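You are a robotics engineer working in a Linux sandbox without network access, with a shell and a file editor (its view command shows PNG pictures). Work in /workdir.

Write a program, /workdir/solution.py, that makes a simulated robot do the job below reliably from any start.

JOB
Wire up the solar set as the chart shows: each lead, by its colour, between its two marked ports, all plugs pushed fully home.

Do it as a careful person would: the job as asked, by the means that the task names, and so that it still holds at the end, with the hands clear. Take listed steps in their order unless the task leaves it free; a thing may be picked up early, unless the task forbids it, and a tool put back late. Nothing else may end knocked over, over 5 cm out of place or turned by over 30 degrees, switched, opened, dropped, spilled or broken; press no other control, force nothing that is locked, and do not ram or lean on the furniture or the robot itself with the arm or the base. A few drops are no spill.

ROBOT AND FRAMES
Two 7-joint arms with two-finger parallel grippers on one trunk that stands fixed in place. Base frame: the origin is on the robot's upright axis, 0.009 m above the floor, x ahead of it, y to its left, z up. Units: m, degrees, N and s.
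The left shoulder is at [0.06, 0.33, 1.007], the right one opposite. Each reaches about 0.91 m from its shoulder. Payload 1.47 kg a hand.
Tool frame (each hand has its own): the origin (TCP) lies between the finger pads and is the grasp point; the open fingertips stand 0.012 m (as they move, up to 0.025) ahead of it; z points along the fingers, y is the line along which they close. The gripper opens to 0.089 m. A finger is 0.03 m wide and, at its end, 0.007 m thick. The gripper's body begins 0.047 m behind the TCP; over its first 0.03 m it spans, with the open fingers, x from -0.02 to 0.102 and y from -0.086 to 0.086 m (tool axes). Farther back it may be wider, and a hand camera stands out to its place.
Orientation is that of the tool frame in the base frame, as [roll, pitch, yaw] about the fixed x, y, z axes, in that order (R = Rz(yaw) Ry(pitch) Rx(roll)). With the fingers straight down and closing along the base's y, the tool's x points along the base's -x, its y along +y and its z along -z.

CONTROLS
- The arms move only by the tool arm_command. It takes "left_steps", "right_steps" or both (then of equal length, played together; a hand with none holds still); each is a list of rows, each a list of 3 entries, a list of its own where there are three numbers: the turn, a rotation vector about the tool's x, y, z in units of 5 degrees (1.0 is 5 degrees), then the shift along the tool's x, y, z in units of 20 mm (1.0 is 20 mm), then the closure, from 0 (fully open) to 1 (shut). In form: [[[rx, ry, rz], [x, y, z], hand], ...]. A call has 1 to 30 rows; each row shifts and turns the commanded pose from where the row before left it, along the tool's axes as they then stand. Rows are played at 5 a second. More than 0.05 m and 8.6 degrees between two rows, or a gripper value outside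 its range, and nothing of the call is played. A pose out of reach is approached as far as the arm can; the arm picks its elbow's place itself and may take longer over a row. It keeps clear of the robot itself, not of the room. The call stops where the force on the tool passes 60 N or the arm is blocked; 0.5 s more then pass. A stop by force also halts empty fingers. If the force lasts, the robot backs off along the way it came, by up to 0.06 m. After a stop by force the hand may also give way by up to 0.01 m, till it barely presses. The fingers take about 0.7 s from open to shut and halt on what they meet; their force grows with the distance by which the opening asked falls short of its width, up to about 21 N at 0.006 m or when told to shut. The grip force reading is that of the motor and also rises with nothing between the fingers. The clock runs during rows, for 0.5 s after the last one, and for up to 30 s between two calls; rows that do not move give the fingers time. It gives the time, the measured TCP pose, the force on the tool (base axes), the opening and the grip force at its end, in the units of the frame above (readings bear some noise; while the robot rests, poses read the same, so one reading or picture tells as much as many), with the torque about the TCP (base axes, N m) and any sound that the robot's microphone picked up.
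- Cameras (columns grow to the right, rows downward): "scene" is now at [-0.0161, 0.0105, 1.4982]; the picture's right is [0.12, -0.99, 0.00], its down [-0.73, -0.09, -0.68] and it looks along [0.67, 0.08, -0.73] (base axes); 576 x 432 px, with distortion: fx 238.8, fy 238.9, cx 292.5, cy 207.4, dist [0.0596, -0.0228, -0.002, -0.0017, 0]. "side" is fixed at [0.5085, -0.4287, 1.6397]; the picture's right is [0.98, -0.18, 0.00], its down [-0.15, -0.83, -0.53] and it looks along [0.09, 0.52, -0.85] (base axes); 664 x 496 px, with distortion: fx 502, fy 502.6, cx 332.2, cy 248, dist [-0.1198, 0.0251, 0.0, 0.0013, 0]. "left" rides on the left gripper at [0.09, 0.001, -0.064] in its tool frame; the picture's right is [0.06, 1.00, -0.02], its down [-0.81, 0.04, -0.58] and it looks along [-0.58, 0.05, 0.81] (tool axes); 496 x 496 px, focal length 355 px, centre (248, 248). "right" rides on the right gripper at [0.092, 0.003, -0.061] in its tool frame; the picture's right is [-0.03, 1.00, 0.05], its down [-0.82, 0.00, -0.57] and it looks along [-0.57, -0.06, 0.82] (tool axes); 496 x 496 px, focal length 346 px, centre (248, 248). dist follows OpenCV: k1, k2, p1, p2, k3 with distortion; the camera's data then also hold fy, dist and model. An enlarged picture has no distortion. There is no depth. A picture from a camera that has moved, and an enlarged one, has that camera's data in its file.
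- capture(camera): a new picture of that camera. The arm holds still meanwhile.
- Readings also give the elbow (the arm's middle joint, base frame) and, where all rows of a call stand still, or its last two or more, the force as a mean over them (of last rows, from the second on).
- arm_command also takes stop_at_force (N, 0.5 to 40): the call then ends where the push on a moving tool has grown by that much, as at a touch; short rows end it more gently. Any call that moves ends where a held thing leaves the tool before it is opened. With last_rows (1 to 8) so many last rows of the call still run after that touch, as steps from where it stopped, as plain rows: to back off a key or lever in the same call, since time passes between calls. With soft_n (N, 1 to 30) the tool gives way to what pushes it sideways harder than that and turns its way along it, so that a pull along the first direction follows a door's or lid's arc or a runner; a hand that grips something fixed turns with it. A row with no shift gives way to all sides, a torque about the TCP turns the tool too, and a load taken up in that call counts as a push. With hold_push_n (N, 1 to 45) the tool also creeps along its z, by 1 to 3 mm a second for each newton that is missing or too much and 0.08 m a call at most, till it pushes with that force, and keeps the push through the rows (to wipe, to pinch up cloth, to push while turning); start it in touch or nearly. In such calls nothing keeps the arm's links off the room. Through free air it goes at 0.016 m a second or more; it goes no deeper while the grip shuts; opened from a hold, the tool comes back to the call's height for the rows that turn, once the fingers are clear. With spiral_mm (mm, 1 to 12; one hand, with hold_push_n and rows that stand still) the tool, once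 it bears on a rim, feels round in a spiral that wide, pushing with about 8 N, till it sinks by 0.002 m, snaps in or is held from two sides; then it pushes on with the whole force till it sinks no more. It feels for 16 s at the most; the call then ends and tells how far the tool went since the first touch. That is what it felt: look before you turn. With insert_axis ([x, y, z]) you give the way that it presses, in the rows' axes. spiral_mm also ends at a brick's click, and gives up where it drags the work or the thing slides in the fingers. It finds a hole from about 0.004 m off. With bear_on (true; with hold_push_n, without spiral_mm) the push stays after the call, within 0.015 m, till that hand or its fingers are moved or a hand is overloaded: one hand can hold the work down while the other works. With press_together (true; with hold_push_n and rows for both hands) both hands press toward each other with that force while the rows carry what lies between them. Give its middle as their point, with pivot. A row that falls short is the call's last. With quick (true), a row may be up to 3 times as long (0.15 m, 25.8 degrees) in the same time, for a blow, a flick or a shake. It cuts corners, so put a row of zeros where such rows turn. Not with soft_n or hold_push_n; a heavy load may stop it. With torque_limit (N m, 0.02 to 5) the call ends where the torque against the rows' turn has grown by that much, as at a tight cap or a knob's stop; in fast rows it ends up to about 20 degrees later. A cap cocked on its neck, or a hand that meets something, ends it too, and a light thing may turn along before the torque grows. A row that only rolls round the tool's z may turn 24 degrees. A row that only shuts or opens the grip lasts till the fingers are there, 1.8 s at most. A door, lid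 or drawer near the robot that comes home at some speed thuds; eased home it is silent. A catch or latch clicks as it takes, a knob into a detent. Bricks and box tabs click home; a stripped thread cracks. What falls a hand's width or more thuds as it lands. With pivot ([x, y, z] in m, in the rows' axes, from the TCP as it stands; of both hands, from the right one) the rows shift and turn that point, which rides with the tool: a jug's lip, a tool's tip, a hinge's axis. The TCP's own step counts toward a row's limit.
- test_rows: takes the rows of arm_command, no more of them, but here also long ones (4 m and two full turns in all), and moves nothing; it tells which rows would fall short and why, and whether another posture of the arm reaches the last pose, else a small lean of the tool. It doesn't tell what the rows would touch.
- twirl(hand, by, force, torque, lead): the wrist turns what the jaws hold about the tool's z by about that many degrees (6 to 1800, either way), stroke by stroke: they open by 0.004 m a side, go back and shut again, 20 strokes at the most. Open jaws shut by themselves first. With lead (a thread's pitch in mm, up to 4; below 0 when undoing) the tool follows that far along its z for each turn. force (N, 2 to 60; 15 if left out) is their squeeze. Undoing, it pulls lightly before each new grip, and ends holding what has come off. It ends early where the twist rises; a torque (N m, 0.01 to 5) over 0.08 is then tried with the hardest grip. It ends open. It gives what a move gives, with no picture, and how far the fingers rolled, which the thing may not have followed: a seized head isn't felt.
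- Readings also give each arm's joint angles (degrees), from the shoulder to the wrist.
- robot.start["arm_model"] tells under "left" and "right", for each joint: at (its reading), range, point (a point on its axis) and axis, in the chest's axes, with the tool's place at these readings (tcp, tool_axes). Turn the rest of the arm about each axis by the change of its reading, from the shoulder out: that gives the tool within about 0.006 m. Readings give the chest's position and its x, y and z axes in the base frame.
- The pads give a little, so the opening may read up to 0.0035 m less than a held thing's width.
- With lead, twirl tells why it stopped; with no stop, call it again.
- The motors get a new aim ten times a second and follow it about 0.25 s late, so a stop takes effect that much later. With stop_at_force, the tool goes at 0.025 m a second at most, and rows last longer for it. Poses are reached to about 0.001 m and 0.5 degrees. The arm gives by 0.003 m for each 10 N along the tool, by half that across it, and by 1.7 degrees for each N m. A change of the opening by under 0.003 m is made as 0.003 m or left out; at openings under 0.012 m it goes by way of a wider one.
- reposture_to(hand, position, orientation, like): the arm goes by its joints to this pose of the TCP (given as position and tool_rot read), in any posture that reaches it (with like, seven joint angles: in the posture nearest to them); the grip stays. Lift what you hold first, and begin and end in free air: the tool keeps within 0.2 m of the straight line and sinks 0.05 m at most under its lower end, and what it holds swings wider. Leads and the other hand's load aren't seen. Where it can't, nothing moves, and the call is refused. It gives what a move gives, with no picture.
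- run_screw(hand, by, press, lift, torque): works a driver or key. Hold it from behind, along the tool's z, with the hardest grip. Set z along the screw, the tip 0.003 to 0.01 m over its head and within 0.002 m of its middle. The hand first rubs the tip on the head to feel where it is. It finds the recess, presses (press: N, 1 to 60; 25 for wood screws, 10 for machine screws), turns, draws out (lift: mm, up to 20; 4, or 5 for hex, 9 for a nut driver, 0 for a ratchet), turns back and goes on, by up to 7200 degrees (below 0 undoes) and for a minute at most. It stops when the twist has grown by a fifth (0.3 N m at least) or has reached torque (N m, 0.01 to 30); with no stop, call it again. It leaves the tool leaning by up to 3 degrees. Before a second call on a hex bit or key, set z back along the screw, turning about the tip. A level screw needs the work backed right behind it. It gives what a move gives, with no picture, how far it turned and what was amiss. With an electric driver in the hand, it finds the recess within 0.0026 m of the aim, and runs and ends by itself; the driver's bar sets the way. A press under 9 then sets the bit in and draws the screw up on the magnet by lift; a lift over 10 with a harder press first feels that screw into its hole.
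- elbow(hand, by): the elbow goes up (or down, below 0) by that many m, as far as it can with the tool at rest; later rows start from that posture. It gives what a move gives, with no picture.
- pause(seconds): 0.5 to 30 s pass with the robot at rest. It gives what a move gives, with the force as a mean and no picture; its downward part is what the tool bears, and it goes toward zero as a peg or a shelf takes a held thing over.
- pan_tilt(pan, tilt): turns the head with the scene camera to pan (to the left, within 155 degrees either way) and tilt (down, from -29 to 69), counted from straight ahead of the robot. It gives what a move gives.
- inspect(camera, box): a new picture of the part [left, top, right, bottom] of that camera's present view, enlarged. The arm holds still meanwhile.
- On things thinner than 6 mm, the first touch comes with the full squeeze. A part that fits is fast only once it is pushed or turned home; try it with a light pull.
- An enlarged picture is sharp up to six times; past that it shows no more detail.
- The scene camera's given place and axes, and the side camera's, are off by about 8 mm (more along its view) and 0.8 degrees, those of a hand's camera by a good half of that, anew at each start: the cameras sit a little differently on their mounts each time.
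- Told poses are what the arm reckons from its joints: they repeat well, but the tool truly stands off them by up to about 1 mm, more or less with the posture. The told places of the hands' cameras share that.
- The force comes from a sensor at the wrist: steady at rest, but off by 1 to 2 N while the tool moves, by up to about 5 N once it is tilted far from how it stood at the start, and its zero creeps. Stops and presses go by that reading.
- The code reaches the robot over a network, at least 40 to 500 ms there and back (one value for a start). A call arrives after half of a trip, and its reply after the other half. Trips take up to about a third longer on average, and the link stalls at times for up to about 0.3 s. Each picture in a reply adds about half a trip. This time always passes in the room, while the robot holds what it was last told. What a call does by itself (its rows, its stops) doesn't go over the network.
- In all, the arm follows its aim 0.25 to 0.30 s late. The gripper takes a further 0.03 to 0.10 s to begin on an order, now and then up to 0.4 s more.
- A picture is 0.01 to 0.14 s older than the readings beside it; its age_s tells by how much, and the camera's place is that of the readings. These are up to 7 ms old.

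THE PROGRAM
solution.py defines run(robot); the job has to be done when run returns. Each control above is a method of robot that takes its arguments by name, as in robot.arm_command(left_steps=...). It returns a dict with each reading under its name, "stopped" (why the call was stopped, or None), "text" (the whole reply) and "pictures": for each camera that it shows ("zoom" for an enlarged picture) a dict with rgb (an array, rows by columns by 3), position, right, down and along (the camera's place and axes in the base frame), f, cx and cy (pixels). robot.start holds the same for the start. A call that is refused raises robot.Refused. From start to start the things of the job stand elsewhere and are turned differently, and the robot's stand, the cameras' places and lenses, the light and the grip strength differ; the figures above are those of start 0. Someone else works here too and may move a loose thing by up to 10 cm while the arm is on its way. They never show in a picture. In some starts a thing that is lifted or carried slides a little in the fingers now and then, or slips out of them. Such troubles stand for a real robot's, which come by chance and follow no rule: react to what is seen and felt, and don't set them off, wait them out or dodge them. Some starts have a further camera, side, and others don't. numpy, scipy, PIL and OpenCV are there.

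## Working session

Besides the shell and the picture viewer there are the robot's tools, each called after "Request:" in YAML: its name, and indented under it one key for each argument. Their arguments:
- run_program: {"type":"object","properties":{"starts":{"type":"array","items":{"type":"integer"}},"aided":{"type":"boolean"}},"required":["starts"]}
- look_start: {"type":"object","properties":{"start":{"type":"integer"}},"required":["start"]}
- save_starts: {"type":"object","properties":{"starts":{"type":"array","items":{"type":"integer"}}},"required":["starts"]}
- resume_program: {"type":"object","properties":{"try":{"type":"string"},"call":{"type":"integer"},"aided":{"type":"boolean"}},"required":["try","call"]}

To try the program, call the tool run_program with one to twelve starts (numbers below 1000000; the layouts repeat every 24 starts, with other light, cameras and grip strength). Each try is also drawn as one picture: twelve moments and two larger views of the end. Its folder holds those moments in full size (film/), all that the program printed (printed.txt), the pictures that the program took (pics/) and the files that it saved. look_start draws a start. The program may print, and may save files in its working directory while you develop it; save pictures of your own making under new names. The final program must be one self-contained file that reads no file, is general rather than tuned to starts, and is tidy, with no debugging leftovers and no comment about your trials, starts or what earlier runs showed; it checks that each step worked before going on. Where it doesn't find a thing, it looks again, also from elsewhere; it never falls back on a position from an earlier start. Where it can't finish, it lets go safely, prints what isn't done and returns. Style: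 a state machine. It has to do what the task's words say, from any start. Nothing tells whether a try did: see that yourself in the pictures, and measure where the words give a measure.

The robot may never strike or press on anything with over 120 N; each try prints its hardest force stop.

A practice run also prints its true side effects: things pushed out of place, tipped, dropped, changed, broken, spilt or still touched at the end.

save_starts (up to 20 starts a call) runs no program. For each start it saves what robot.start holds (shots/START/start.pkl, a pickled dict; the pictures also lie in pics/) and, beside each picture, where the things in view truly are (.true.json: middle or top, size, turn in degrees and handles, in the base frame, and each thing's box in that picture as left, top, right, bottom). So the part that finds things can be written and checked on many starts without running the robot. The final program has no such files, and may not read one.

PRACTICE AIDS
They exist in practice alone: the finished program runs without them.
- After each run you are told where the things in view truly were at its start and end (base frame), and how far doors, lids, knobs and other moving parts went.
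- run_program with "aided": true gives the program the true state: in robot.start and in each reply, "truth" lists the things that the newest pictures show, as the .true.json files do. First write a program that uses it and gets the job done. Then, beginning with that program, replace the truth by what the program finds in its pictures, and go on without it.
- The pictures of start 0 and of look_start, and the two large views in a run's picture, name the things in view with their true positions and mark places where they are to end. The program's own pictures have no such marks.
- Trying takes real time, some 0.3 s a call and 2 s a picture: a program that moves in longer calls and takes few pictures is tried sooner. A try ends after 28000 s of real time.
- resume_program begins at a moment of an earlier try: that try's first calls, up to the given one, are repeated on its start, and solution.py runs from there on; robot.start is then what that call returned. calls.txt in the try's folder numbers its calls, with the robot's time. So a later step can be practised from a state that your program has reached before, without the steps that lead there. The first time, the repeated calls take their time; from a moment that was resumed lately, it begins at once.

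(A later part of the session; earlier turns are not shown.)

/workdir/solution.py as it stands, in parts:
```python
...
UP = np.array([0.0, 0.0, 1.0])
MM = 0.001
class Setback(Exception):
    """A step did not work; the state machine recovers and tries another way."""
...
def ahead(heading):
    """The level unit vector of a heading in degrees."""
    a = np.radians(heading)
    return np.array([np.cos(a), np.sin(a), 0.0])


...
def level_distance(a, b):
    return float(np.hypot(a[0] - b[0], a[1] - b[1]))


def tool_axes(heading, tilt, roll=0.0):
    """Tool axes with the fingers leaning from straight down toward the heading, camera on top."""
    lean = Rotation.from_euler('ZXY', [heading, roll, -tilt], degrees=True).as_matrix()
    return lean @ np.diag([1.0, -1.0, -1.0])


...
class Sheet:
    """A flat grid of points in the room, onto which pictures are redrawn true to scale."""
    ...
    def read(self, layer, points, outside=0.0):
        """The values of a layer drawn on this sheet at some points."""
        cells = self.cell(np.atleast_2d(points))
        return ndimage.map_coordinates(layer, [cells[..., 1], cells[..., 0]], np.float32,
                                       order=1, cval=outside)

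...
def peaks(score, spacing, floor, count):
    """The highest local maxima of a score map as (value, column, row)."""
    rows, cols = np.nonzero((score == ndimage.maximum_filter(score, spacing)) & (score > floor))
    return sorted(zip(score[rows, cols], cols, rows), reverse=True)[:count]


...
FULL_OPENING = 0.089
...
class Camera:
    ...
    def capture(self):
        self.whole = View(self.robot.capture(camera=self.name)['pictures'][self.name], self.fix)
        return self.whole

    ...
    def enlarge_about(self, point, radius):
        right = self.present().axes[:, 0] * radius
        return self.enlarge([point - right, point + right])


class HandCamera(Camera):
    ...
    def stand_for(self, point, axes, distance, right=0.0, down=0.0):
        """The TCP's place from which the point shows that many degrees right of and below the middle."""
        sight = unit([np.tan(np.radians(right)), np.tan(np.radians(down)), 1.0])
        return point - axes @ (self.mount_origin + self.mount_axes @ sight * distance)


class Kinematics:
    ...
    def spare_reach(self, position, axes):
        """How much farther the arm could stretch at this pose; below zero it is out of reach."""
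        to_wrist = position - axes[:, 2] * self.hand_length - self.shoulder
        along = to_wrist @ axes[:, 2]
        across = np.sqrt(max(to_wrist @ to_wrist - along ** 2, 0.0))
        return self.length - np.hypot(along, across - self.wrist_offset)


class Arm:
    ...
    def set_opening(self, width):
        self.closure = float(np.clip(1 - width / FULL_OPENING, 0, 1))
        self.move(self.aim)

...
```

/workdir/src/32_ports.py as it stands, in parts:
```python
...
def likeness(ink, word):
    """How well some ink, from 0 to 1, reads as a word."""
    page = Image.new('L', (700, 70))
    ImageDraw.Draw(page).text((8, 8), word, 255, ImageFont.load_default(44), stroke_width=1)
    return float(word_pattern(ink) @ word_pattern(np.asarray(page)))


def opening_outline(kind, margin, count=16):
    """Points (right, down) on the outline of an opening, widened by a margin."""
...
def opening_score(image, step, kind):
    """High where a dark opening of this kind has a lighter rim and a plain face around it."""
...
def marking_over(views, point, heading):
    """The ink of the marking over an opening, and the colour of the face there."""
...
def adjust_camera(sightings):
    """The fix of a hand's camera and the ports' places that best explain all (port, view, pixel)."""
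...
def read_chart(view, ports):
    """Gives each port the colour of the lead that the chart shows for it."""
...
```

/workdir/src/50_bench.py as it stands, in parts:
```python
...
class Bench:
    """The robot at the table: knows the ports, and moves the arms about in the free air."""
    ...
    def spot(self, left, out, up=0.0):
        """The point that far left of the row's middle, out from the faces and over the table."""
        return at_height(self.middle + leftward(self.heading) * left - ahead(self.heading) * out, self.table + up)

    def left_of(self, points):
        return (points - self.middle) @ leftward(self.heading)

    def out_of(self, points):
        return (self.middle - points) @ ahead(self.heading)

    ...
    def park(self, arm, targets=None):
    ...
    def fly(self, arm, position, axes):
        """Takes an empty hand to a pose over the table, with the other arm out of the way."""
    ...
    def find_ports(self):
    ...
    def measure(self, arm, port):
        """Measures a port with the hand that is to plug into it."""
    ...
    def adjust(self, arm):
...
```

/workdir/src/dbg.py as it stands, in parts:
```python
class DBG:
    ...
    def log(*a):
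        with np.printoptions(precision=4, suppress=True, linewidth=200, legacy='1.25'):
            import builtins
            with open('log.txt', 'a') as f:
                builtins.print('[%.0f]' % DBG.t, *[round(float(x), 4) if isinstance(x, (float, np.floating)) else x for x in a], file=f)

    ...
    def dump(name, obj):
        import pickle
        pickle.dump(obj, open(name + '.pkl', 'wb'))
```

```bash
cd /workdir && cat src/30_row.py src/32_ports.py
```

```text
# ---------------------------------------------------------------- finding the devices

WORK_HEIGHT = 0.78      # first guess for aiming the cameras; every real height is measured


def colour_blobs(view, hues):
    """Middles, at working height, of the solid patches of a range of hues."""
    smooth = cv2.GaussianBlur(view.rgb.astype(np.float32), (0, 0), 1.0)
    bright = smooth[smooth.sum(-1) > np.percentile(smooth.sum(-1), 70)]
    hue, saturation = hue_and_saturation(smooth, np.median(bright, 0))
    mask = opened((hue > hues[0]) & (hue < hues[1]) & (saturation > hues[2]) & (smooth.max(-1) > 25), 2)
    _, _, stats, middles = cv2.connectedComponentsWithStats(mask.astype(np.uint8))
    blobs = []
    for stat, middle in zip(stats[1:], middles[1:]):
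        if view.ray(middle)[1][2] < -0.3:
            point = view.on_plane(middle, UP * (WORK_HEIGHT + 0.015))
            area = stat[cv2.CC_STAT_AREA] * ((point - view.origin) @ view.axes[:, 2] / view.focal[0]) ** 2
            if 0.0008 < area < 0.03:
                blobs.append((point, area))
    return blobs


def guess_rows(view):
    """Likely (middle, heading) of the row of devices, from the controller, radio and lantern."""
    blues, yellows, greens = (colour_blobs(view, hues) for hues in
                              ((185, 265, 0.45), (20, 72, 0.5), (100, 185, 0.3)))
    guesses = []
    for partners, others, gap, other_gap in ((yellows, greens, 0.375, 0.475), (greens, yellows, 0.475, 0.375)):
        for (blue, blue_area), (partner, area) in itertools.product(blues, partners):
            heading = heading_of(blue - partner) - 90
            middle = blue - leftward(heading) * 0.21 - ahead(heading) * 0.02
            third = blue - leftward(heading) * other_gap
            misfit = (abs(level_distance(blue, partner) - gap) / 0.03
                      + min([level_distance(other, third) / 0.03 for other, _ in others] + [3])
                      + abs(np.log(blue_area / 0.012)) + abs(np.log(area / 0.006)))
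            if misfit < 8 and abs(wrap(heading - heading_of(middle))) < 50:
                guesses.append((misfit, at_height(middle, WORK_HEIGHT), heading))
    return [guess[1:] for guess in sorted(guesses, key=lambda guess: guess[0])][:2]


# Half width and half height of each kind of opening.
OPENINGS = {'round': (3.0 * MM, 3.0 * MM), 'usb_a': (6.4 * MM, 2.6 * MM), 'usb_c': (4.6 * MM, 1.6 * MM)}
# Device, marking and kind of every port of the set.
PORTS = [('SOLAR PANEL', 'OUT', 'round'), ('CHARGE CONTROLLER', 'SOLAR', 'round'),
         ('CHARGE CONTROLLER', 'BATTERY', 'round'), ('HOUSE BATTERY', 'CHARGE', 'round'),
         ('HOUSE BATTERY', 'FAN', 'round'), ('HOUSE BATTERY', 'LAMP', 'round'),
         ('HOUSE BATTERY', 'USB', 'usb_a'), ('WEATHER RADIO', 'POWER', 'usb_c'),
         ('CAMP LANTERN', 'POWER', 'round'), ('CABIN FAN', 'POWER', 'round')]
COLOURS = ('yellow', 'red', 'blue', 'green', 'black')


@dataclass(eq=False)
class Port:
    device: str
    label: str
    kind: str
    point: np.ndarray
    colour: str = ''
    filled: bool = False
    attempts: int = 0
    sighting: tuple = ()                         # view and pixel in which the head saw it
    as_seen_by: dict = field(default_factory=dict)  # its place as each arm has measured it

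    def __str__(self):
        return f'{self.device} {self.label}'


def word_pattern(ink):
    """A word's ink, cropped to its bounds and brought to one size, as a unit vector."""
    rows, cols = np.nonzero(ink > 0.45 * ink.max())
    if len(rows) < 12:
        return np.zeros(96 * 16)
    crop = ink[rows.min():rows.max() + 1, cols.min():cols.max() + 1].astype(np.float32)
    pattern = cv2.GaussianBlur(cv2.resize(crop, (96, 16), interpolation=cv2.INTER_AREA), (0, 0), 1.6, sigmaY=1.0)
    pattern -= pattern.mean()
    return pattern.ravel() / (np.linalg.norm(pattern) + 1e-9)


def likeness(ink, word):
    """How well some ink, from 0 to 1, reads as a word."""
    page = Image.new('L', (700, 70))
    ImageDraw.Draw(page).text((8, 8), word, 255, ImageFont.load_default(44), stroke_width=1)
    return float(word_pattern(ink) @ word_pattern(np.asarray(page)))


def opening_outline(kind, margin, count=16):
    """Points (right, down) on the outline of an opening, widened by a margin."""
    angles = np.arange(count) * 2 * np.pi / count
    outline = np.stack([np.cos(angles), np.sin(angles)], 1)
    if kind != 'round':
        outline /= np.abs(outline).max(1, keepdims=True)
    return outline * (np.array(OPENINGS[kind]) + margin)


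def opening_score(image, step, kind):
    """High where a dark opening of this kind has a lighter rim and a plain face around it."""
    light = cv2.GaussianBlur(np.log(image.mean(-1) + 12), (0, 0), 0.25 * MM / step)

    def on_outline(layer, margin):
        return np.array([cv2.warpAffine(layer, np.float32([[1, 0, -x], [0, 1, -y]]), layer.shape[::-1],
                                        borderMode=cv2.BORDER_REPLICATE)
                         for x, y in opening_outline(kind, margin) / step])

    inside = np.maximum(np.sort(on_outline(light, -1.1 * MM), 0)[-4], light)
    rim = np.maximum(np.maximum(on_outline(light, 0.1 * MM), on_outline(light, 0.45 * MM)), on_outline(light, 0.8 * MM))
    face = on_outline(light, 3.0 * MM)
    return np.sort(rim, 0)[2] - inside - 2 * face.std(0)


def find_openings(views, middle, heading, height):
    """Likely openings in the upright plane of the faces, as (score, point, kind)."""
    sheet = Sheet(middle, -leftward(heading), -UP, 1.0, height, 0.6 * MM)
    image, seen = sheet.draw(views)
    scores = np.array([opening_score(image, sheet.step, kind) * seen for kind in OPENINGS])
    return [(value, sheet.point(col, row), list(OPENINGS)[scores[:, row, col].argmax()])
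            for value, col, row in peaks(scores.max(0), 25, 0.03, 30)]


def line_of_openings(openings, eye, height):
    """Middle and heading of the level line at this height that holds most of the openings."""
    points = np.array([eye + (p - eye) * (height - eye[2]) / (p[2] - eye[2]) for _, p, _ in openings])
    best = np.zeros(len(points), bool)
    for a, b in itertools.combinations(points, 2):
        if level_distance(a, b) > 0.2:
            near = np.abs((points - a) @ np.cross(unit(b - a), UP)) < 4 * MM
            best = near if near.sum() > best.sum() else best
    if best.sum() < 6:
        raise Setback('no row of ports in view')
    return fit_row(points[best])


def fit_row(points):
    """Middle of a row of ports, and the heading in which plugs go into them."""
    points = np.array(points)
    middle = points.mean(0)
    along = np.append(np.linalg.svd((points - middle)[:, :2])[2][0], 0.0)
    inward = np.cross(along, UP)
    spread = (points - middle) @ along
    return middle + along * (spread.min() + spread.max()) / 2, heading_of(inward * np.sign(inward @ middle))


def face_likeness(colour, device):
    """How well the colour of a face, against that of the whole row, suits a device."""
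    red, green, blue = np.log(colour)
    if device == 'CAMP LANTERN':
        return float(np.clip((green - red) / 0.4, 0, 1))
    if device == 'WEATHER RADIO':
        return float(red - blue > 0.5)
    if device == 'CHARGE CONTROLLER':
        return float(blue - red > 0.5)
    neutral = np.ptp([red, green, blue]) < 0.5
    return float(neutral and (green > 0.05) == (device == 'CABIN FAN'))


def marking_over(views, point, heading):
    """The ink of the marking over an opening, and the colour of the face there."""
    marking = Sheet(point + UP * 19.5 * MM, -leftward(heading), -UP, 46 * MM, 15 * MM, 0.4 * MM).draw(views)[0]
    light = marking.mean(-1)
    ink = max((cv2.morphologyEx(light, way, disc(5)) for way in (cv2.MORPH_TOPHAT, cv2.MORPH_BLACKHAT)),
              key=lambda layer: np.sum(layer * np.abs(light - np.median(light))))
    return ink, np.median(marking, (0, 1))


def name_ports(views, middle, heading):
    """All ports of the set, told apart by their markings, their shape and their device's colour."""
    middle, heading = line_of_openings(find_openings(views, middle, heading, 0.24), views[0].origin, middle[2])
    openings = find_openings(views, middle, heading, 0.03)
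    if len(openings) < len(PORTS):
        raise Setback('not all ports are in view')
    right = -leftward(heading)
    usual = np.median(Sheet(middle - UP * 0.08, right, -UP, 0.7, 0.06, 4 * MM).draw(views)[0], (0, 1))
    fits = np.zeros((len(openings), len(PORTS)))
    for i, (value, point, kind) in enumerate(openings):
        ink, face = marking_over(views, point, heading)
        for j, (device, label, wanted) in enumerate(PORTS):
            fits[i, j] = (likeness(ink, label) + 0.3 * (kind == wanted) + min(value, 0.15)
                          + 0.3 * face_likeness((face + 5) / (usual + 5), device))
    ports = []
    for j, i in zip(*linear_sum_assignment(fits.T, maximize=True)):
        DBG.log('port', PORTS[j], openings[i][0], (openings[i][1] - middle) @ right, (openings[i][1] - middle)[2], fits[i, j], np.sort(fits[i])[-2])  # DBG
        if fits[i, j] < 0.85:
            raise Setback(f'the port {PORTS[j][1]} was not made out')
        point = openings[i][1]
        view = min(views, key=lambda v: np.abs(v.project(point) / v.size - 0.5).max())
        ports.append(Port(*PORTS[j], point, sighting=(view, view.project(point))))
    return ports


def sight_port(view, port, guess, heading, doubt):
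    """The pixel of the port's middle in a close view, sought within `doubt` of a guess, or None."""
    right = -leftward(heading)
    sheet = Sheet(guess, right, -UP, 2 * doubt + 24 * MM, 3 * doubt + 16 * MM, 0.3 * MM)
    image, seen = sheet.draw([view])
    found = [(min(value, 0.5), sheet.point(col, row))
             for value, col, row in peaks(opening_score(image, sheet.step, port.kind) * seen, 41, 0.08, 5)]
    if doubt > 0.015:
        found = [(value + 2 * (likeness(marking_over([view], point, heading)[0], port.label) - 0.5), point)
                 for value, point in found]
    value, point = max(found, key=lambda item: item[0], default=(0, None))
    if value < 0.08:
        return None
    close = Sheet(point, right, -UP, *(2 * np.array(OPENINGS[port.kind]) + 6 * MM), 0.08 * MM)
    image, seen = close.draw([view])
    if not seen.all():
        return None
    slopes = np.gradient(cv2.GaussianBlur(image.mean(-1), (0, 0), 2))
    symmetry = -sum(fftconvolve(slope, slope) for slope in slopes)
    row, col = np.unravel_index(symmetry.argmax(), symmetry.shape)
    return view.project(close.point(col / 2, row / 2))


def sight_miss(view, pixel, point, fix):
    """By how many metres a camera with this fix sees the point beside the pixel."""
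    view.correct(fix)
    return (view.project(point) - pixel) / view.focal * np.linalg.norm(point - view.origin)


def adjust_camera(sightings):
    """The fix of a hand's camera and the ports' places that best explain all (port, view, pixel)."""
    ports = list(dict.fromkeys(port for port, _, _ in sightings))
    guesses = np.array([port.point for port in ports])
    likely_fix = np.array([4 * MM, 4 * MM, 7 * MM, 0.008, 0.008, 0.008])

    def misfit(values):
        shifts = values[6:].reshape(-1, 3)
        misses = [sight_miss(view, pixel, (guesses + shifts)[ports.index(port)], values[:6]) / (0.2 * MM)
                  for port, view, pixel in sightings]
        return np.concatenate([*misses, values[:6] / likely_fix, shifts.ravel() / 0.05])

    rough = least_squares(misfit, np.zeros(6 + guesses.size), x_scale=MM, max_nfev=8)
    fit = least_squares(misfit, rough.x, x_scale=MM, loss='soft_l1', f_scale=2, max_nfev=20)
    misses = np.linalg.norm(misfit(fit.x)[:2 * len(sightings)].reshape(-1, 2), axis=1) * 0.2 * MM
    return fit.x[:6], dict(zip(ports, guesses + fit.x[6:].reshape(-1, 3))), misses


# ---------------------------------------------------------------- reading the chart

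def chart_boxes(view):
    """Corners (clockwise from top left) of the chart's framed boxes, in rows of two."""
    light = cv2.resize(view.rgb.mean(-1).astype(np.float32), None, fx=2, fy=2, interpolation=cv2.INTER_CUBIC)
    light = cv2.GaussianBlur(light, (0, 0), 1.0)
    paper = cv2.blur(cv2.morphologyEx(light, cv2.MORPH_CLOSE, disc(7)), (9, 9))
    for share in (0.85, 0.9, 0.8, 0.93):
        boxes = []
        count, labels, stats, _ = cv2.connectedComponentsWithStats(np.uint8(light > share * paper), connectivity=4)
        for label in range(1, count):
            if 0.003 < stats[label, cv2.CC_STAT_AREA] / light.size < 0.05:
                points = np.argwhere(labels == label)[:, ::-1].astype(np.float32)
                hull = cv2.convexHull(points)
                corners = points[[np.argmax(points @ way) for way in ((-1, -1), (1, -1), (1, 1), (-1, 1))]]
                width, height = np.linalg.norm(corners[[1, 3]] - corners[0], axis=1)
                if cv2.contourArea(corners) > 0.88 * cv2.contourArea(hull) and 2 * height < width < 5 * height:
                    boxes.append(corners / 2 - 0.25)
        if len(boxes) == 2 * len(COLOURS):
            boxes.sort(key=lambda box: box[:, 0].mean())
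            return list(zip(*(sorted(column, key=lambda box: box[:, 1].mean())
                              for column in (boxes[:len(COLOURS)], boxes[len(COLOURS):]))))
    raise Setback('the chart was not made out')


def chart_ink(view, corners):
    """The ink inside four corners of the chart, redrawn upright."""
    warp = cv2.getPerspectiveTransform(np.float32(corners), np.float32([[0, 0], [239, 0], [239, 79], [0, 79]]))
    light = cv2.warpPerspective(view.rgb.max(-1).astype(np.float32), warp, (240, 80), flags=cv2.INTER_CUBIC)
    return np.clip(1 - light / np.percentile(light, 75), 0, 1)


def read_chart(view, ports):
    """Gives each port the colour of the lead that the chart shows for it."""
    port_fits, colour_fits = [], []
    for left, right in chart_boxes(view):
        for box in (left, right):
            ink = chart_ink(view, box)[4:-2, 3:-3]
            split = 24 + int(np.argmin(ink[24:40].sum(1)))
            port_fits.append([likeness(ink[:split], port.device) + likeness(ink[split:], port.label) for port in ports])
        lift = (left[1] - left[2]) * 0.1
        ink = chart_ink(view, np.array([left[1], right[0], right[3], left[2]]) + lift)[:, 36:-36]
        split = 38 + int(np.argmin(ink[38:56].sum(1)))
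        colour_fits.append([likeness(ink[:split], colour.upper()) for colour in COLOURS])
    port_fits, colour_fits = np.array(port_fits), np.array(colour_fits)
    boxes, named = linear_sum_assignment(port_fits, maximize=True)
    rows, colours = linear_sum_assignment(colour_fits, maximize=True)
    DBG.log('chart', named, colours, (port_fits[boxes, named]).round(2), (port_fits[boxes, named] - np.sort(port_fits, 1)[:, -2]).round(2), colour_fits[rows, colours].round(2), np.sort(colour_fits, 1)[:, -2].round(2))  # DBG
    if port_fits[boxes, named].min() < 0.6 or colour_fits[rows, colours].min() < 0.4:
        raise Setback('the chart was not legible')
    for box, index in zip(boxes, named):
        ports[index].colour = COLOURS[colours[box // 2]]
```

```bash
cd /workdir && cat src/50_bench.py exp/e1.py; cat mont.py dev.py; ls runs runs/011_start13 runs/011_start13/pics
```

```text
# ---------------------------------------------------------------- the bench and its survey

TILT = 45.0                 # of the fingers, when a plug is held for plugging in
PORT_RISE = 39 * MM         # of the ports over the table, until the table has been touched

# Heading against the row, tilt, roll, distance, and the port's place in the picture.
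CALIBRATION_LOOKS = [(0, 45, 0, 0.22, -24, -26), (-35, 45, 0, 0.20, -24, -26), (-30, 62, 15, 0.22, 20, -24),
                     (0, 62, 0, 0.25, 0, 2), (0, 62, 0, 0.22, 0, -27), (30, 62, -15, 0.22, -20, -24),
                     (35, 45, 0, 0.20, 24, -26), (0, 45, 0, 0.22, 24, -26), (0, 36, 0, 0.24, 0, -29)]
PORT_LOOKS = [(0, 45, 0, 0.20, 24, -27), (0, 45, 0, 0.20, -24, -27), (0, 55, 0, 0.21, 0, -27),
              (20, 55, 0, 0.24, -20, -24), (-20, 55, 0, 0.24, 20, -24)]


class Bench:
    """The robot at the table: knows the ports, and moves the arms about in the free air."""

    def __init__(self, robot):
        self.robot = robot
        self.head = Camera(robot, 'scene')
        self.gaze = list(robot.start['head pan, tilt'])
        self.arms = [Arm(robot, 'left'), Arm(robot, 'right')]
        self.sightings = {arm: [] for arm in self.arms}
        self.ports = []
        self.middle = self.head.whole.on_plane(self.head.whole.centre, UP * WORK_HEIGHT)
        self.heading = heading_of(self.middle)
        self.table = WORK_HEIGHT - PORT_RISE

    def spot(self, left, out, up=0.0):
        """The point that far left of the row's middle, out from the faces and over the table."""
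        return at_height(self.middle + leftward(self.heading) * left - ahead(self.heading) * out, self.table + up)

    def left_of(self, points):
        return (points - self.middle) @ leftward(self.heading)

    def out_of(self, points):
        return (self.middle - points) @ ahead(self.heading)

    def parking_poses(self, arm, targets):
        """High poses for an idle arm; first those that leave the head's view of the targets free."""
        eye = self.head.whole.origin
        sights = np.array([unit(target - eye) for target in targets])
        poses = []
        for swing in (20, 10, 35, 0, 50):
            position = at_height(arm.kinematics.shoulder + ahead(arm.side * swing) * 0.41, 1.27)
            axes = tool_axes(arm.side * swing, 30)
            angles = arm.kinematics.elbow_up_angles(position, axes)
            if angles is not None:
                joints = np.vstack([arm.kinematics.forward(np.radians(angles))[2][[0, 2, 5, 6]], position])
                links = np.vstack([np.linspace(a, b, 5)[1:] for a, b in zip(joints, joints[1:])]) - eye
                gap = np.sqrt(np.min(np.sum(links ** 2, 1)[:, None] - (links @ sights.T) ** 2))
                poses.append((min(gap, 0.11), position, axes))
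        return [pose[1:] for pose in sorted(poses, key=lambda pose: -pose[0])]

    def rise(self, arm):
        """Takes the hand up and away from the devices."""
        if arm.aim[2] < self.table + 0.24:
            back = ahead(self.heading) * np.clip(0.09 - self.out_of(arm.aim), 0, 0.06)
            low = at_height(arm.aim - back / 3, max(arm.aim[2], self.table + 0.09))
            arm.follow([(low, arm.aim_axes), (at_height(arm.aim - back, self.table + 0.25), arm.aim_axes)])

    def park(self, arm, targets=None):
        if arm.parked and targets is None:
            return
        self.rise(arm)
        usual = [self.spot(left, out) for left in (-0.47, 0, 0.52) for out in (0, 0.2)]
        poses = self.parking_poses(arm, targets or usual)
        if not any(arm.reposture(*pose) for pose in poses):
            arm.follow([(at_height(arm.aim, max(arm.aim[2], 1.1)), arm.aim_axes), poses[0]])
            arm.reposture(*poses[0])
        arm.parked = targets is None

    def fly(self, arm, position, axes):
        """Takes an empty hand to a pose over the table, with the other arm out of the way."""
        if arm.kinematics.spare_reach(position, axes) < 3 * MM:
            return False
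        for other in self.arms:
            if other is not arm:
                self.park(other)
        if arm.aim[2] > self.table + 0.4:
            arm.reposture(at_height(position, max(position[2], self.table + 0.27)), axes)
        way = [(position, axes)]
        if np.linalg.norm(turn_between(arm.aim_axes, axes)) > 45 or level_distance(arm.aim, position) > 0.25:
            height = max(arm.aim[2], position[2], self.table + 0.14)
            way = [(at_height(arm.aim, height), arm.aim_axes), (at_height(position, height), axes)] + way
        if not arm.can_follow(way):
            self.rise(arm)
            way = [(position, axes)]
            if not (arm.reposture(at_height(position, max(position[2], self.table + 0.27)), axes)
                    and arm.can_follow(way)):
                return False
        return arm.follow(way) and np.linalg.norm(arm.position - position) < 6 * MM

    def turn_head(self, pan, tilt):
        self.robot.pan_tilt(pan=float(pan), tilt=float(tilt))

    def find_ports(self):
        for pan, tilt, sight in ((0, 0, None), (0, 5, -0.4), (0, -5, 0.4), (30, 0, None), (-30, 0, None)):
            if pan or tilt:
                self.turn_head(self.gaze[0] + pan, self.gaze[1] + tilt)
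            for arm in self.arms:
                self.park(arm, sight and [self.spot(sight, 0)])
            for middle, heading in guess_rows(self.head.capture()) + [(self.middle, self.heading)]:
                views = [self.head.enlarge_about(middle + leftward(heading) * left, 0.16)
                         for left in (0.36, 0.12, -0.12, -0.36)]
                try:
                    self.ports = name_ports(views, middle, heading)
                except Setback as setback:  # DBG
                    DBG.log(setback)  # DBG
                    continue  # DBG
                except Setback:
                    continue
                self.middle, self.heading = fit_row([port.point for port in self.ports])
                return
        raise Setback('the ports were not found')

    def read_chart(self):
        for radius, up in ((0.3, 0.26), (0.25, 0.26), (0.36, 0.3), (0.28, 0.2)):
            for arm in self.arms:
                if radius != 0.3 or arm.side * self.heading > 20:
                    self.park(arm, [self.spot(left, -0.33, 0.4) for left in (-0.25, -0.1, 0.1, 0.25)])
            self.head.capture()
            try:
                return read_chart(self.head.enlarge_about(self.spot(0, -0.25, up), radius), self.ports)
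            except Setback as setback:  # DBG
                DBG.log(setback)  # DBG
            except Setback:
                continue
        raise Setback('the chart could not be read')

    def look_at_port(self, arm, port, look, doubt):
        """Adds a sighting of the port by this hand's camera; tells whether that worked."""
        turn, tilt, roll, distance, right, down = look
        guess = port.as_seen_by.get(arm, port.point)
        toward = np.clip(wrap(heading_of(guess - arm.kinematics.shoulder) - self.heading), -45, 45)
        for give in (0, 0.3, 0.6):
            axes = tool_axes(self.heading + turn + give * (toward - turn), tilt, roll)
            stand = arm.camera.stand_for(guess, axes, distance + give * 0.1, right, down)
            if arm.kinematics.spare_reach(stand, axes) > 0.015:
                break
        if not self.fly(arm, stand, axes):
            return False
        view = arm.camera.enlarge_about(guess, 1.3 * doubt + 0.012)
        pixel = sight_port(view, port, guess, self.heading, doubt)
        if pixel is None: DBG.log('not sighted', port, look)  # DBG
        if pixel is not None:
            self.sightings[arm].append((port, view, pixel))
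        return pixel is not None

    def calibrate(self, arm, port):
        """Finds how this hand's camera truly sits, from looks at one port out of many poses."""
        sightings = self.sightings[arm] = []
        for look in ((0, 55, 0, 0.3, 14, -20), (0, 55, 0, 0.3, -14, -20), (20, 55, 0, 0.34, 0, -20),
                     (-20, 55, 0, 0.34, 0, -20)):
            if len(sightings) < 2:
                self.look_at_port(arm, port, look, 0.045)
        if len(sightings) < 2:
            raise Setback(f'the {arm.name} hand did not see the port {port}')
        port.as_seen_by[arm] = meeting_point([view.ray(pixel) for _, view, pixel in sightings])
        if np.linalg.norm(port.as_seen_by[arm] - port.point) > 0.08:
            del port.as_seen_by[arm]
            raise Setback(f'the {arm.name} hand mistook the port {port}')
        self.update_row()
        for look in CALIBRATION_LOOKS:
            self.look_at_port(arm, port, look, 0.012)
        if len(sightings) < 6:
            raise Setback(f'the {arm.name} hand got too few looks at the port {port}')
        self.adjust(arm)

    def measure(self, arm, port):
        """Measures a port with the hand that is to plug into it."""
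        if len(self.sightings[arm]) < 6:
            by_reach = sorted((p for p in self.ports if not p.filled),
                              key=lambda p: abs(level_distance(p.point, arm.kinematics.shoulder) - 0.7))
            arm.set_opening(FULL_OPENING)
            self.calibrate(arm, by_reach[port.attempts % len(by_reach)])
        known = len(self.sightings[arm])
        for look in PORT_LOOKS:
            if self.looks_at(arm, port) < 2:
                self.look_at_port(arm, port, look, 0.014)
        if len(self.sightings[arm]) > known:
            self.adjust(arm)
        if self.looks_at(arm, port) < 2:
            raise Setback(f'the port {port} could not be measured')

    def looks_at(self, arm, port):
        return sum(seen is port for seen, _, _ in self.sightings[arm])

    def adjust(self, arm):
        sightings = self.sightings[arm]
        arm.camera.fix, places, misses = adjust_camera(sightings)
        while misses.max() > 2 * MM:
            DBG.log('drop sighting', misses * 1000)  # DBG
            del sightings[misses.argmax()]
            arm.camera.fix, places, misses = adjust_camera(sightings)
        for port, place in places.items():
            if self.looks_at(arm, port) >= 2:
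                port.as_seen_by[arm] = place
        DBG.log('adjust', arm.name, (arm.camera.fix * 1000).round(1), 'miss %.2f %.2f' % (misses.mean() * 1000, misses.max() * 1000), port.label, place)  # DBG
        self.update_row()

    def update_row(self):
        """Brings the head's camera, and the ports that only it has seen, in line with the hands."""
        measured = [port for port in self.ports if port.as_seen_by]
        for port in measured:
            port.point = np.mean(list(port.as_seen_by.values()), 0)
        likely_fix = np.array([8 * MM, 8 * MM, 14 * MM, 0.014, 0.014, 0.014])
        self.head.fix = least_squares(lambda fix: np.concatenate(
            [sight_miss(*port.sighting, port.point, fix) / MM for port in measured] + [fix / likely_fix]),
            np.zeros(6), x_scale=MM).x
        height = np.mean([port.point[2] for port in measured])
        for port in self.ports:
            if not port.as_seen_by:
                view, pixel = port.sighting
                port.point = view.correct(self.head.fix).on_plane(pixel, UP * height)
        self.middle, self.heading = fit_row([port.point for port in self.ports])
        self.table = height - PORT_RISE

def truth(robot):
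    t=robot.capture(camera='scene')['truth']
    return t if isinstance(t,list) else t['things']
def run(robot):
    import time
    b=Bench(robot)
    b.find_ports(); b.read_chart()
    for arm in b.arms:
        for p in (b.ports if arm.side>0 else b.ports[::-1]):
            if arm.kinematics.spare_reach(p.point-ahead(b.heading)*0.03+UP*0.024,tool_axes(b.heading,45))>0.01:
                b.measure(arm,p)
    for arm in b.arms: b.park(arm)
    tz=np.median([t['foot_top_z'][0] for t in truth(robot) if 'plug' in t['name']])
    DBG.log('table',tz,b.heading,b.head.fix*1000,time.process_time())
    for p in b.ports:
        DBG.log(p.label,p.colour,{a.name:(np.array([b.left_of(q),b.out_of(q),q[2]-tz])*1000).round(1) for a,q in p.as_seen_by.items()})
    b.head.capture()
    for left in (0.4,0.13,-0.14,-0.4): b.head.enlarge_about(b.spot(left,0.1),0.17)
    DBG.dump('bench',dict(middle=b.middle,heading=b.heading,table=b.table,fix=b.head.fix,ports=[p.point for p in b.ports],truth=truth(robot),
       sight={a.name:[(b.ports.index(p),v.told_origin,v.told_axes,v.focal,v.centre,px) for p,v,px in b.sightings[a]] for a in b.arms}))
import sys,cv2,numpy as np,os
out,cols,size=sys.argv[1],int(sys.argv[2]),int(sys.argv[3])
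ims=[]
for f in sys.argv[4:]:
    im=cv2.imread(f); s=size/im.shape[1]
    im=cv2.resize(im,(size,int(im.shape[0]*s)),interpolation=cv2.INTER_AREA if s<1 else cv2.INTER_CUBIC)
    cv2.putText(im,os.path.basename(f)[:-4],(4,14),0,0.45,(0,255,255),1)
    ims.append(im)
while len(ims)%cols: ims.append(np.zeros((1,size,3),np.uint8))
rows=[]
for i in range(0,len(ims),cols):
    h=max(m.shape[0] for m in ims[i:i+cols])
    rows.append(np.hstack([np.pad(m,((0,h-m.shape[0]),(0,0),(0,0))) for m in ims[i:i+cols]]))
cv2.imwrite(out,np.vstack(rows))
import json,cv2,numpy as np
def load(f):
    d=json.load(open(f[:-4]+'.json'))
    for k in ('position','right','down','along','dist'):
        if k in d: d[k]=np.array(d[k],float)
    d['rgb']=cv2.imread(f)[:,:,::-1].copy()
    return d
def ray(p,uv):
    d=p['along']+p['right']*(uv[0]-p['cx'])/p['f']+p['down']*(uv[1]-p['cy'])/p['f']
    return p['position'],d/np.linalg.norm(d)
def tri(rs):
    A=sum(np.eye(3)-np.outer(d,d) for o,d in rs); b=sum((np.eye(3)-np.outer(d,d))@o for o,d in rs)
    return np.linalg.solve(A,b)
runs:
003_start0
004_start0
005_start0
006_start0
007_start0
008_start0
009_start0
009_start18
009_start19
009_start3
009_start5
009_start8
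010_start0
010_start11
010_start13
010_start18
010_start19
011_start0
011_start13
011_start5

runs/011_start13:
calls.txt
film
film.png
log.txt
pics
printed.txt
solution.py

runs/011_start13/pics:
000_left.json
000_left.png
000_right.json
000_right.png
000_scene.json
000_scene.png
000_side.json
000_side.png
004_scene.json
004_scene.png
005_zoom.json
005_zoom.png
006_zoom.json
006_zoom.png
007_zoom.json
007_zoom.png
008_zoom.json
008_zoom.png
009_scene.json
009_scene.png
010_zoom.json
010_zoom.png
016_zoom.json
016_zoom.png
019_zoom.json
019_zoom.png
022_zoom.json
022_zoom.png
026_zoom.json
026_zoom.png
029_zoom.json
029_zoom.png
032_zoom.json
032_zoom.png
036_zoom.json
036_zoom.png
039_zoom.json
039_zoom.png
042_zoom.json
042_zoom.png
046_zoom.json
046_zoom.png
049_zoom.json
049_zoom.png
053_zoom.json
053_zoom.png
057_zoom.json
057_zoom.png
060_zoom.json
060_zoom.png
063_zoom.json
063_zoom.png
067_zoom.json
067_zoom.png
070_zoom.json
070_zoom.png
073_zoom.json
073_zoom.png
077_zoom.json
077_zoom.png
080_zoom.json
080_zoom.png
083_zoom.json
083_zoom.png
087_zoom.json
087_zoom.png
090_zoom.json
090_zoom.png
093_zoom.json
093_zoom.png
096_zoom.json
096_zoom.png
100_zoom.json
100_zoom.png
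103_zoom.json
103_zoom.png
108_zoom.json
108_zoom.png
111_zoom.json
111_zoom.png
114_zoom.json
114_zoom.png
118_zoom.json
118_zoom.png
121_zoom.json
121_zoom.png
124_zoom.json
124_zoom.png
128_zoom.json
128_zoom.png
135_zoom.json
135_zoom.png
138_zoom.json
138_zoom.png
142_zoom.json
142_zoom.png
145_zoom.json
145_zoom.png
148_zoom.json
148_zoom.png
152_zoom.json
152_zoom.png
```

```bash
cd /workdir && cat runs/011_start13/log.txt | cut -c1-220 | tail -40; python3 mont.py v/a1.png 6 250 $(ls runs/011_start13/pics/*_zoom.png | tail -18)
```

```text
[7] port ('SOLAR PANEL', 'OUT', 'round') 0.6567 -0.3714 0.0006 1.7141 0.8548
[7] port ('CHARGE CONTROLLER', 'SOLAR', 'round') 0.7026 -0.2328 -0.0018 1.6627 0.8848
[7] port ('CHARGE CONTROLLER', 'BATTERY', 'round') 0.7012 -0.1776 -0.0012 1.5772 0.7743
[7] port ('HOUSE BATTERY', 'CHARGE', 'round') 0.8238 -0.0792 0.0012 1.4887 0.8713
[7] port ('HOUSE BATTERY', 'FAN', 'round') 0.8885 -0.0312 0.0006 1.6414 0.7639
[7] port ('HOUSE BATTERY', 'LAMP', 'round') 0.749 0.0162 0.0012 1.6446 0.912
[7] port ('HOUSE BATTERY', 'USB', 'usb_a') 0.7011 0.0636 0.0012 1.627 0.7574
[7] port ('WEATHER RADIO', 'POWER', 'usb_c') 0.8771 0.165 -0.0012 1.5983 0.9983
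[7] port ('CAMP LANTERN', 'POWER', 'round') 0.6527 0.264 0.0 1.6325 1.3325
[7] port ('CABIN FAN', 'POWER', 'round') 1.0566 0.372 0.0 1.6505 1.3765
[7] chart [0 1 2 3 4 9 5 8 6 7] [0 1 2 3 4] [1.7  1.57 1.71 1.5  1.58 1.62 1.53 1.63 1.61 1.47] [1.52 0.69 0.85 0.42 0.66 0.75 0.41 0.76 0.58 0.66] [0.7  0.76 0.9  0.87 0.83] [0.13 0.07 0.1  0.25 0.19]
[20] not sighted SOLAR PANEL OUT (-35, 45, 0, 0.2, -24, -26)
[25] not sighted SOLAR PANEL OUT (0, 62, 0, 0.22, 0, -27)
[32] not sighted SOLAR PANEL OUT (0, 36, 0, 0.24, 0, -29)
[32] drop sighting [ 1.905   0.2218  6.0308  0.5038 10.8655  0.0803  0.5237 11.452 ]
[32] drop sighting [ 2.1381  0.3532  4.8297  0.2421 11.1946  0.186   0.7626]
[32] drop sighting [2.7595 0.7952 3.0128 0.292  0.6868 0.653 ]
[32] adjust left [ 9.  15.8  1.1 77.6  9.8  0.3] miss 0.16 0.28 OUT [0.7611 0.3398 0.7755]
[38] not sighted SOLAR PANEL OUT (0, 45, 0, 0.22, -24, -26)
[40] not sighted SOLAR PANEL OUT (-35, 45, 0, 0.2, -24, -26)
[49] not sighted SOLAR PANEL OUT (35, 45, 0, 0.2, 24, -26)
[52] drop sighting [ 0.4186  3.7243 14.1476  8.9251 11.8098  0.4479  0.6743  4.504 ]
[52] drop sighting [ 0.7697  5.3019  1.1633  2.9595  0.0534  1.27   13.5019]
[52] drop sighting [0.3752 4.3441 0.1979 3.8391 0.0502 0.329 ]
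[52] drop sighting [0.4543 2.8258 0.3961 0.0453 0.1261]
[52] adjust left [ 54.    5.8 -21.2 195.1 -60.5 -18.6] miss 0.19 0.25 OUT [0.7645 0.3217 0.8372]
[53] not sighted CHARGE CONTROLLER SOLAR (0, 45, 0, 0.2, 24, -27)
[55] not sighted CHARGE CONTROLLER SOLAR (0, 45, 0, 0.2, -24, -27)
[58] not sighted CHARGE CONTROLLER SOLAR (20, 55, 0, 0.24, -20, -24)
[61] drop sighting [0.7562 4.6189 0.1405 0.9413 1.2583 0.9401]
[61] adjust left [  8.1   3.1  32.6 106.5 -50.   11. ] miss 0.12 0.20 SOLAR [0.7572 0.2106 0.7681]
[74] test_rows left hand would fall short: row 2 (row 2: joint 1, 6 at its end (1 is at the shoulder); short by 0.011 m and 2.0 degrees; another posture of the arm reaches the last pose)
[89] drop sighting [ 6.3733  1.5963  5.4471 14.6013  0.2287  0.6001  6.0234  0.0837  5.6134  0.6986  4.8318]
[89] drop sighting [7.9266 2.6843 3.0011 0.3816 0.4881 7.4085 0.1576 2.4288 2.3465 3.7777]
[89] drop sighting [0.2767 2.1471 0.462  2.7948 7.3715 0.0777 2.0848 2.9995 3.2235]
[89] drop sighting [0.3815 3.6678 0.2222 2.2112 0.6538 1.0372 2.8107 2.4017]
[89] drop sighting [0.1766 0.1233 0.2975 2.4418 1.4089 1.1959 1.3525]
[89] adjust left [   5.1   -7.4   24.6  -25.4 -110.    44.1] miss 0.62 1.50 SOLAR [0.7523 0.2292 0.7519]
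[93] drop sighting [0.3181 0.2191 5.0921 0.8556 1.3099 3.1634 0.8552 8.4613]
[93] adjust left [   5.1   -7.4   24.6  -25.4 -110.    44.1] miss 0.54 1.51 BATTERY [0.73   0.1755 0.7491]
```

View /workdir/v/a1.png

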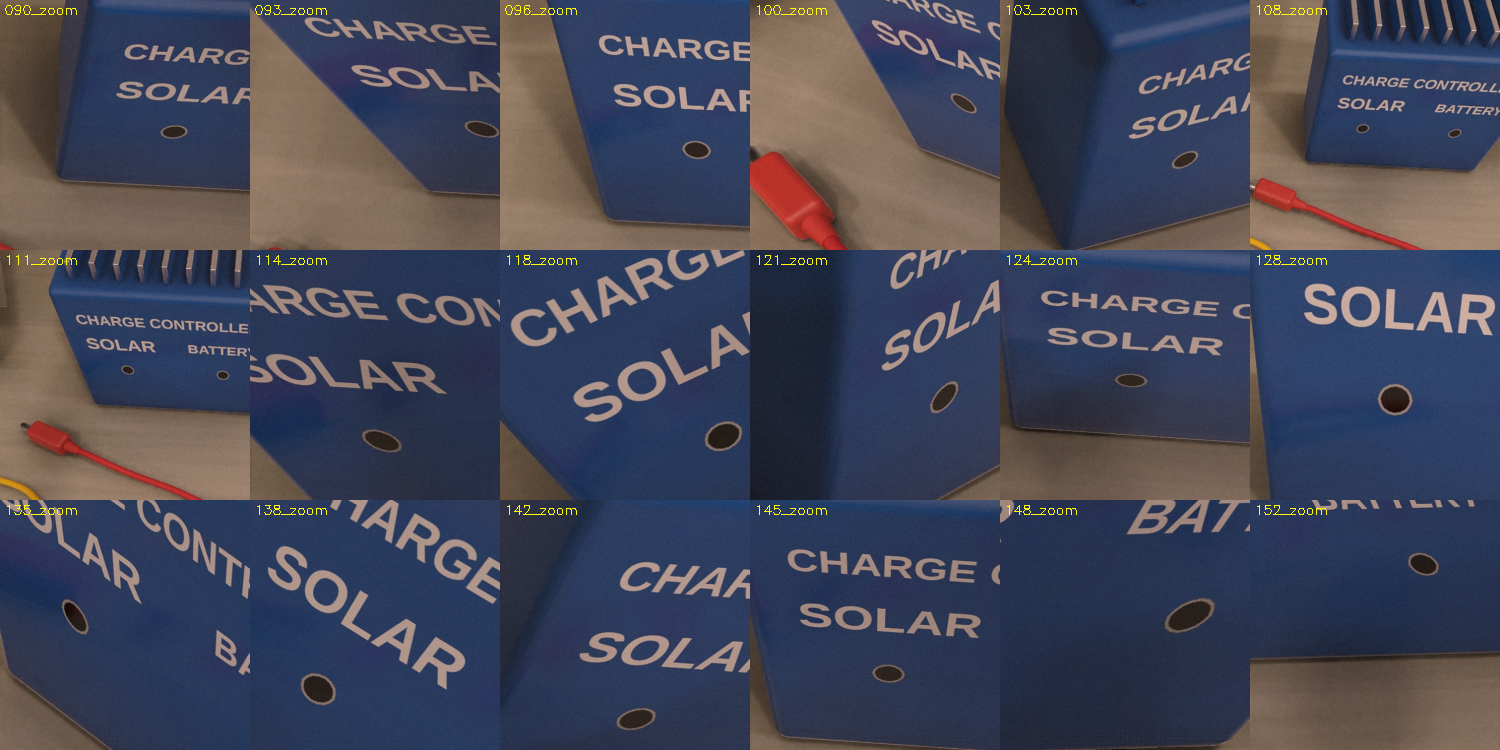

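View /workdir/start0/pics/000_scene.png

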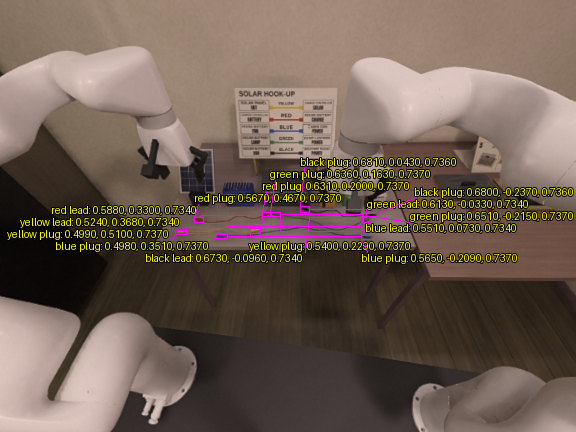

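```bash
cd /workdir && python3 mont.py v/a1.png 6 250 $(ls runs/011_start13/pics/*_zoom.png | sed -n 6,17p)
```

```text
(no output)
```

View /workdir/v/a1.png

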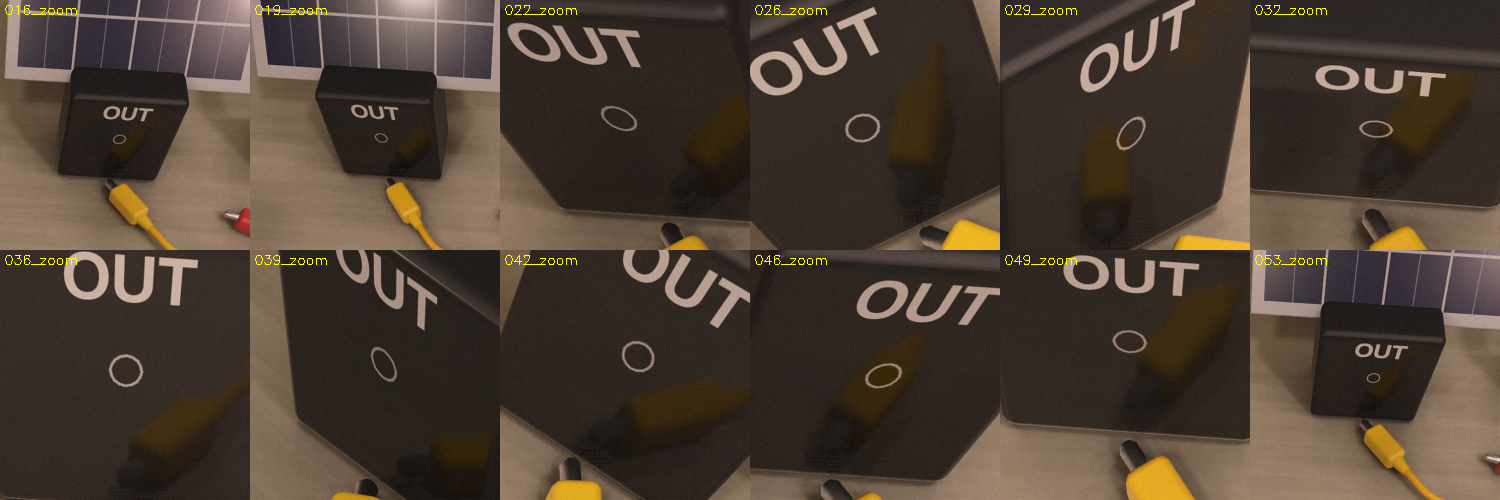

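```bash
cd /workdir && python3 - <<'EOF'
import re
p='src/32_ports.py'
s=open(p).read()
old=s[s.index("    found = [(min(value, 0.5), sheet.point(col, row))"):s.index("    close = Sheet(point, right")]
new='''    light = cv2.GaussianBlur(np.log(image.mean(-1) + 12), (0, 0), 1.5)
    detail = np.abs(light - cv2.GaussianBlur(light, (0, 0), 4))
    around = np.vstack([opening_outline(port.kind, margin * MM, 32) for margin in range(3, 9)]) @ [right, -UP]
    found = []
    for value, col, row in peaks(opening_score(image, sheet.step, port.kind) * seen, 41, 0.08, 6):
        point = sheet.point(col, row)
        clutter = sheet.read(detail, point + around).mean()   # tells a letter O from an opening
        DBG.cands.append((port.label, value, clutter, *((point - guess) @ np.array([right, UP]).T)))  # DBG
        if clutter < 0.015 + 0.02 * value:
            marked = likeness(marking_over([view], point, heading)[0], port.label) - 0.5 if doubt > 0.015 else 0
            found.append((min(value, 0.5) + 2 * marked - 5 * clutter, point))
    value, point = max(found, key=lambda item: item[0], default=(0, None))
    if value < 0.05:
        return None
'''
s=s.replace(old,new)
open(p,'w').write(s)
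p='src/dbg.py'
s=open(p).read()
s=s.replace("    n = 0\n","    n = 0\n    cands = []\n")
open(p,'w').write(s)
p='src/50_bench.py'
s=open(p).read()
s=s.replace('''            raise Setback(f'the {arm.name} hand got too few looks at the port {port}')
        self.adjust(arm)
''','''            raise Setback(f'the {arm.name} hand got too few looks at the port {port}')
        self.adjust(arm)
''')
s=s.replace('''        arm.camera.fix, places, misses = adjust_camera(sightings)
        while misses.max() > 2 * MM:
            DBG.log('drop sighting', misses * 1000)  # DBG
            del sightings[misses.argmax()]
            arm.camera.fix, places, misses = adjust_camera(sightings)
''','''        fix, places, misses = adjust_camera(sightings)
        while misses.max() > 2 * MM:
            DBG.log('drop sighting', misses * 1000)  # DBG
            del sightings[misses.argmax()]
            fix, places, misses = adjust_camera(sightings)
        if len(sightings) < 6 or np.any(np.abs(fix) > 4 * HAND_CAMERA_DOUBT):
            sightings.clear()
            raise Setback(f'the looks of the {arm.name} hand do not agree')
        arm.camera.fix = fix
''')
s=s.replace('''        sightings = self.sightings[arm] = []
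''','''        sightings = self.sightings[arm] = []
        arm.camera.fix = np.zeros(6)
''')
s=s.replace("height = np.mean([port.point[2] for port in measured])","height = np.median([port.point[2] for port in measured])")
open(p,'w').write(s)
p='src/32_ports.py'
s=open(p).read()
s=s.replace("    likely_fix = np.array([4 * MM, 4 * MM, 7 * MM, 0.008, 0.008, 0.008])\n","")
s=s.replace("values[:6] / likely_fix","values[:6] / HAND_CAMERA_DOUBT")
s=s.replace("COLOURS = ('yellow', 'red', 'blue', 'green', 'black')\n","COLOURS = ('yellow', 'red', 'blue', 'green', 'black')\nHAND_CAMERA_DOUBT = np.array([4 * MM, 4 * MM, 7 * MM, 0.008, 0.008, 0.008])\n")
open(p,'w').write(s)
EOF
cat > exp/e2.py <<'EOF'

def truth(robot):
    t=robot.capture(camera='scene')['truth']
    return t if isinstance(t,list) else t['things']
def pack(v):
    return dict(rgb=v.rgb,position=v.origin,right=v.axes[:,0],down=v.axes[:,1],along=v.axes[:,2],f=v.focal[0],fy=v.focal[1],cx=v.centre[0]+.5,cy=v.centre[1]+.5,dist=v.dist)
def run(robot):
    import time
    b=Bench(robot)
    b.find_ports(); b.read_chart()
    for p in (b.ports[0],b.ports[9],b.ports[7]):
        arm=max(b.arms,key=lambda a:a.kinematics.spare_reach(p.point-ahead(b.heading)*0.03+UP*0.024,tool_axes(b.heading,45)))
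        try: b.measure(arm,p)
        except Setback as e: DBG.log('SETBACK',e)
    for arm in b.arms: b.park(arm)
    T=truth(robot)
    tz=np.median([t['foot_top_z'][0] for t in T if 'plug' in t['name']])
    DBG.log('table',tz,b.table,b.heading,b.head.fix*1000,time.process_time())
    for p in b.ports:
        if p.as_seen_by: DBG.log(p.label,p.colour,{a.name:(np.array([b.left_of(q),b.out_of(q),q[2]-tz])*1000).round(1) for a,q in p.as_seen_by.items()})
    b.head.capture()
    tiles=[pack(b.head.enlarge_about(b.spot(left,0.11),0.17)) for left in (0.42,0.14,-0.14,-0.42)]
    near=[]
    plugs=[t for t in T if 'plug' in t['name']]
    for arm in b.arms:
        if len(b.sightings[arm])<6: continue
        arm.set_opening(FULL_OPENING)
        for t in sorted(plugs,key=lambda t:b.left_of(np.array(t['centre']))):
            c=np.array(t['centre'])
            if min(b.arms,key=lambda a:level_distance(a.kinematics.shoulder,c)+(len(b.sightings[a])<6)) is not arm: continue
            axes=tool_axes(b.heading,36)
            if b.fly(arm,arm.camera.stand_for(c,axes,0.25,0,-16),axes):
                near.append((t,pack(arm.camera.enlarge_about(c,0.07))))
    for arm in b.arms: b.park(arm)
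    DBG.dump('bench',dict(middle=b.middle,heading=b.heading,table=b.table,tz=tz,ports=[p.point for p in b.ports],truth=T,tiles=tiles,near=near,cands=DBG.cands))
EOF
cat src/10*.py src/dbg.py src/[2-5]*.py exp/e2.py > solution.py; python3 -c "import solution"
```

```text
(no output)
```

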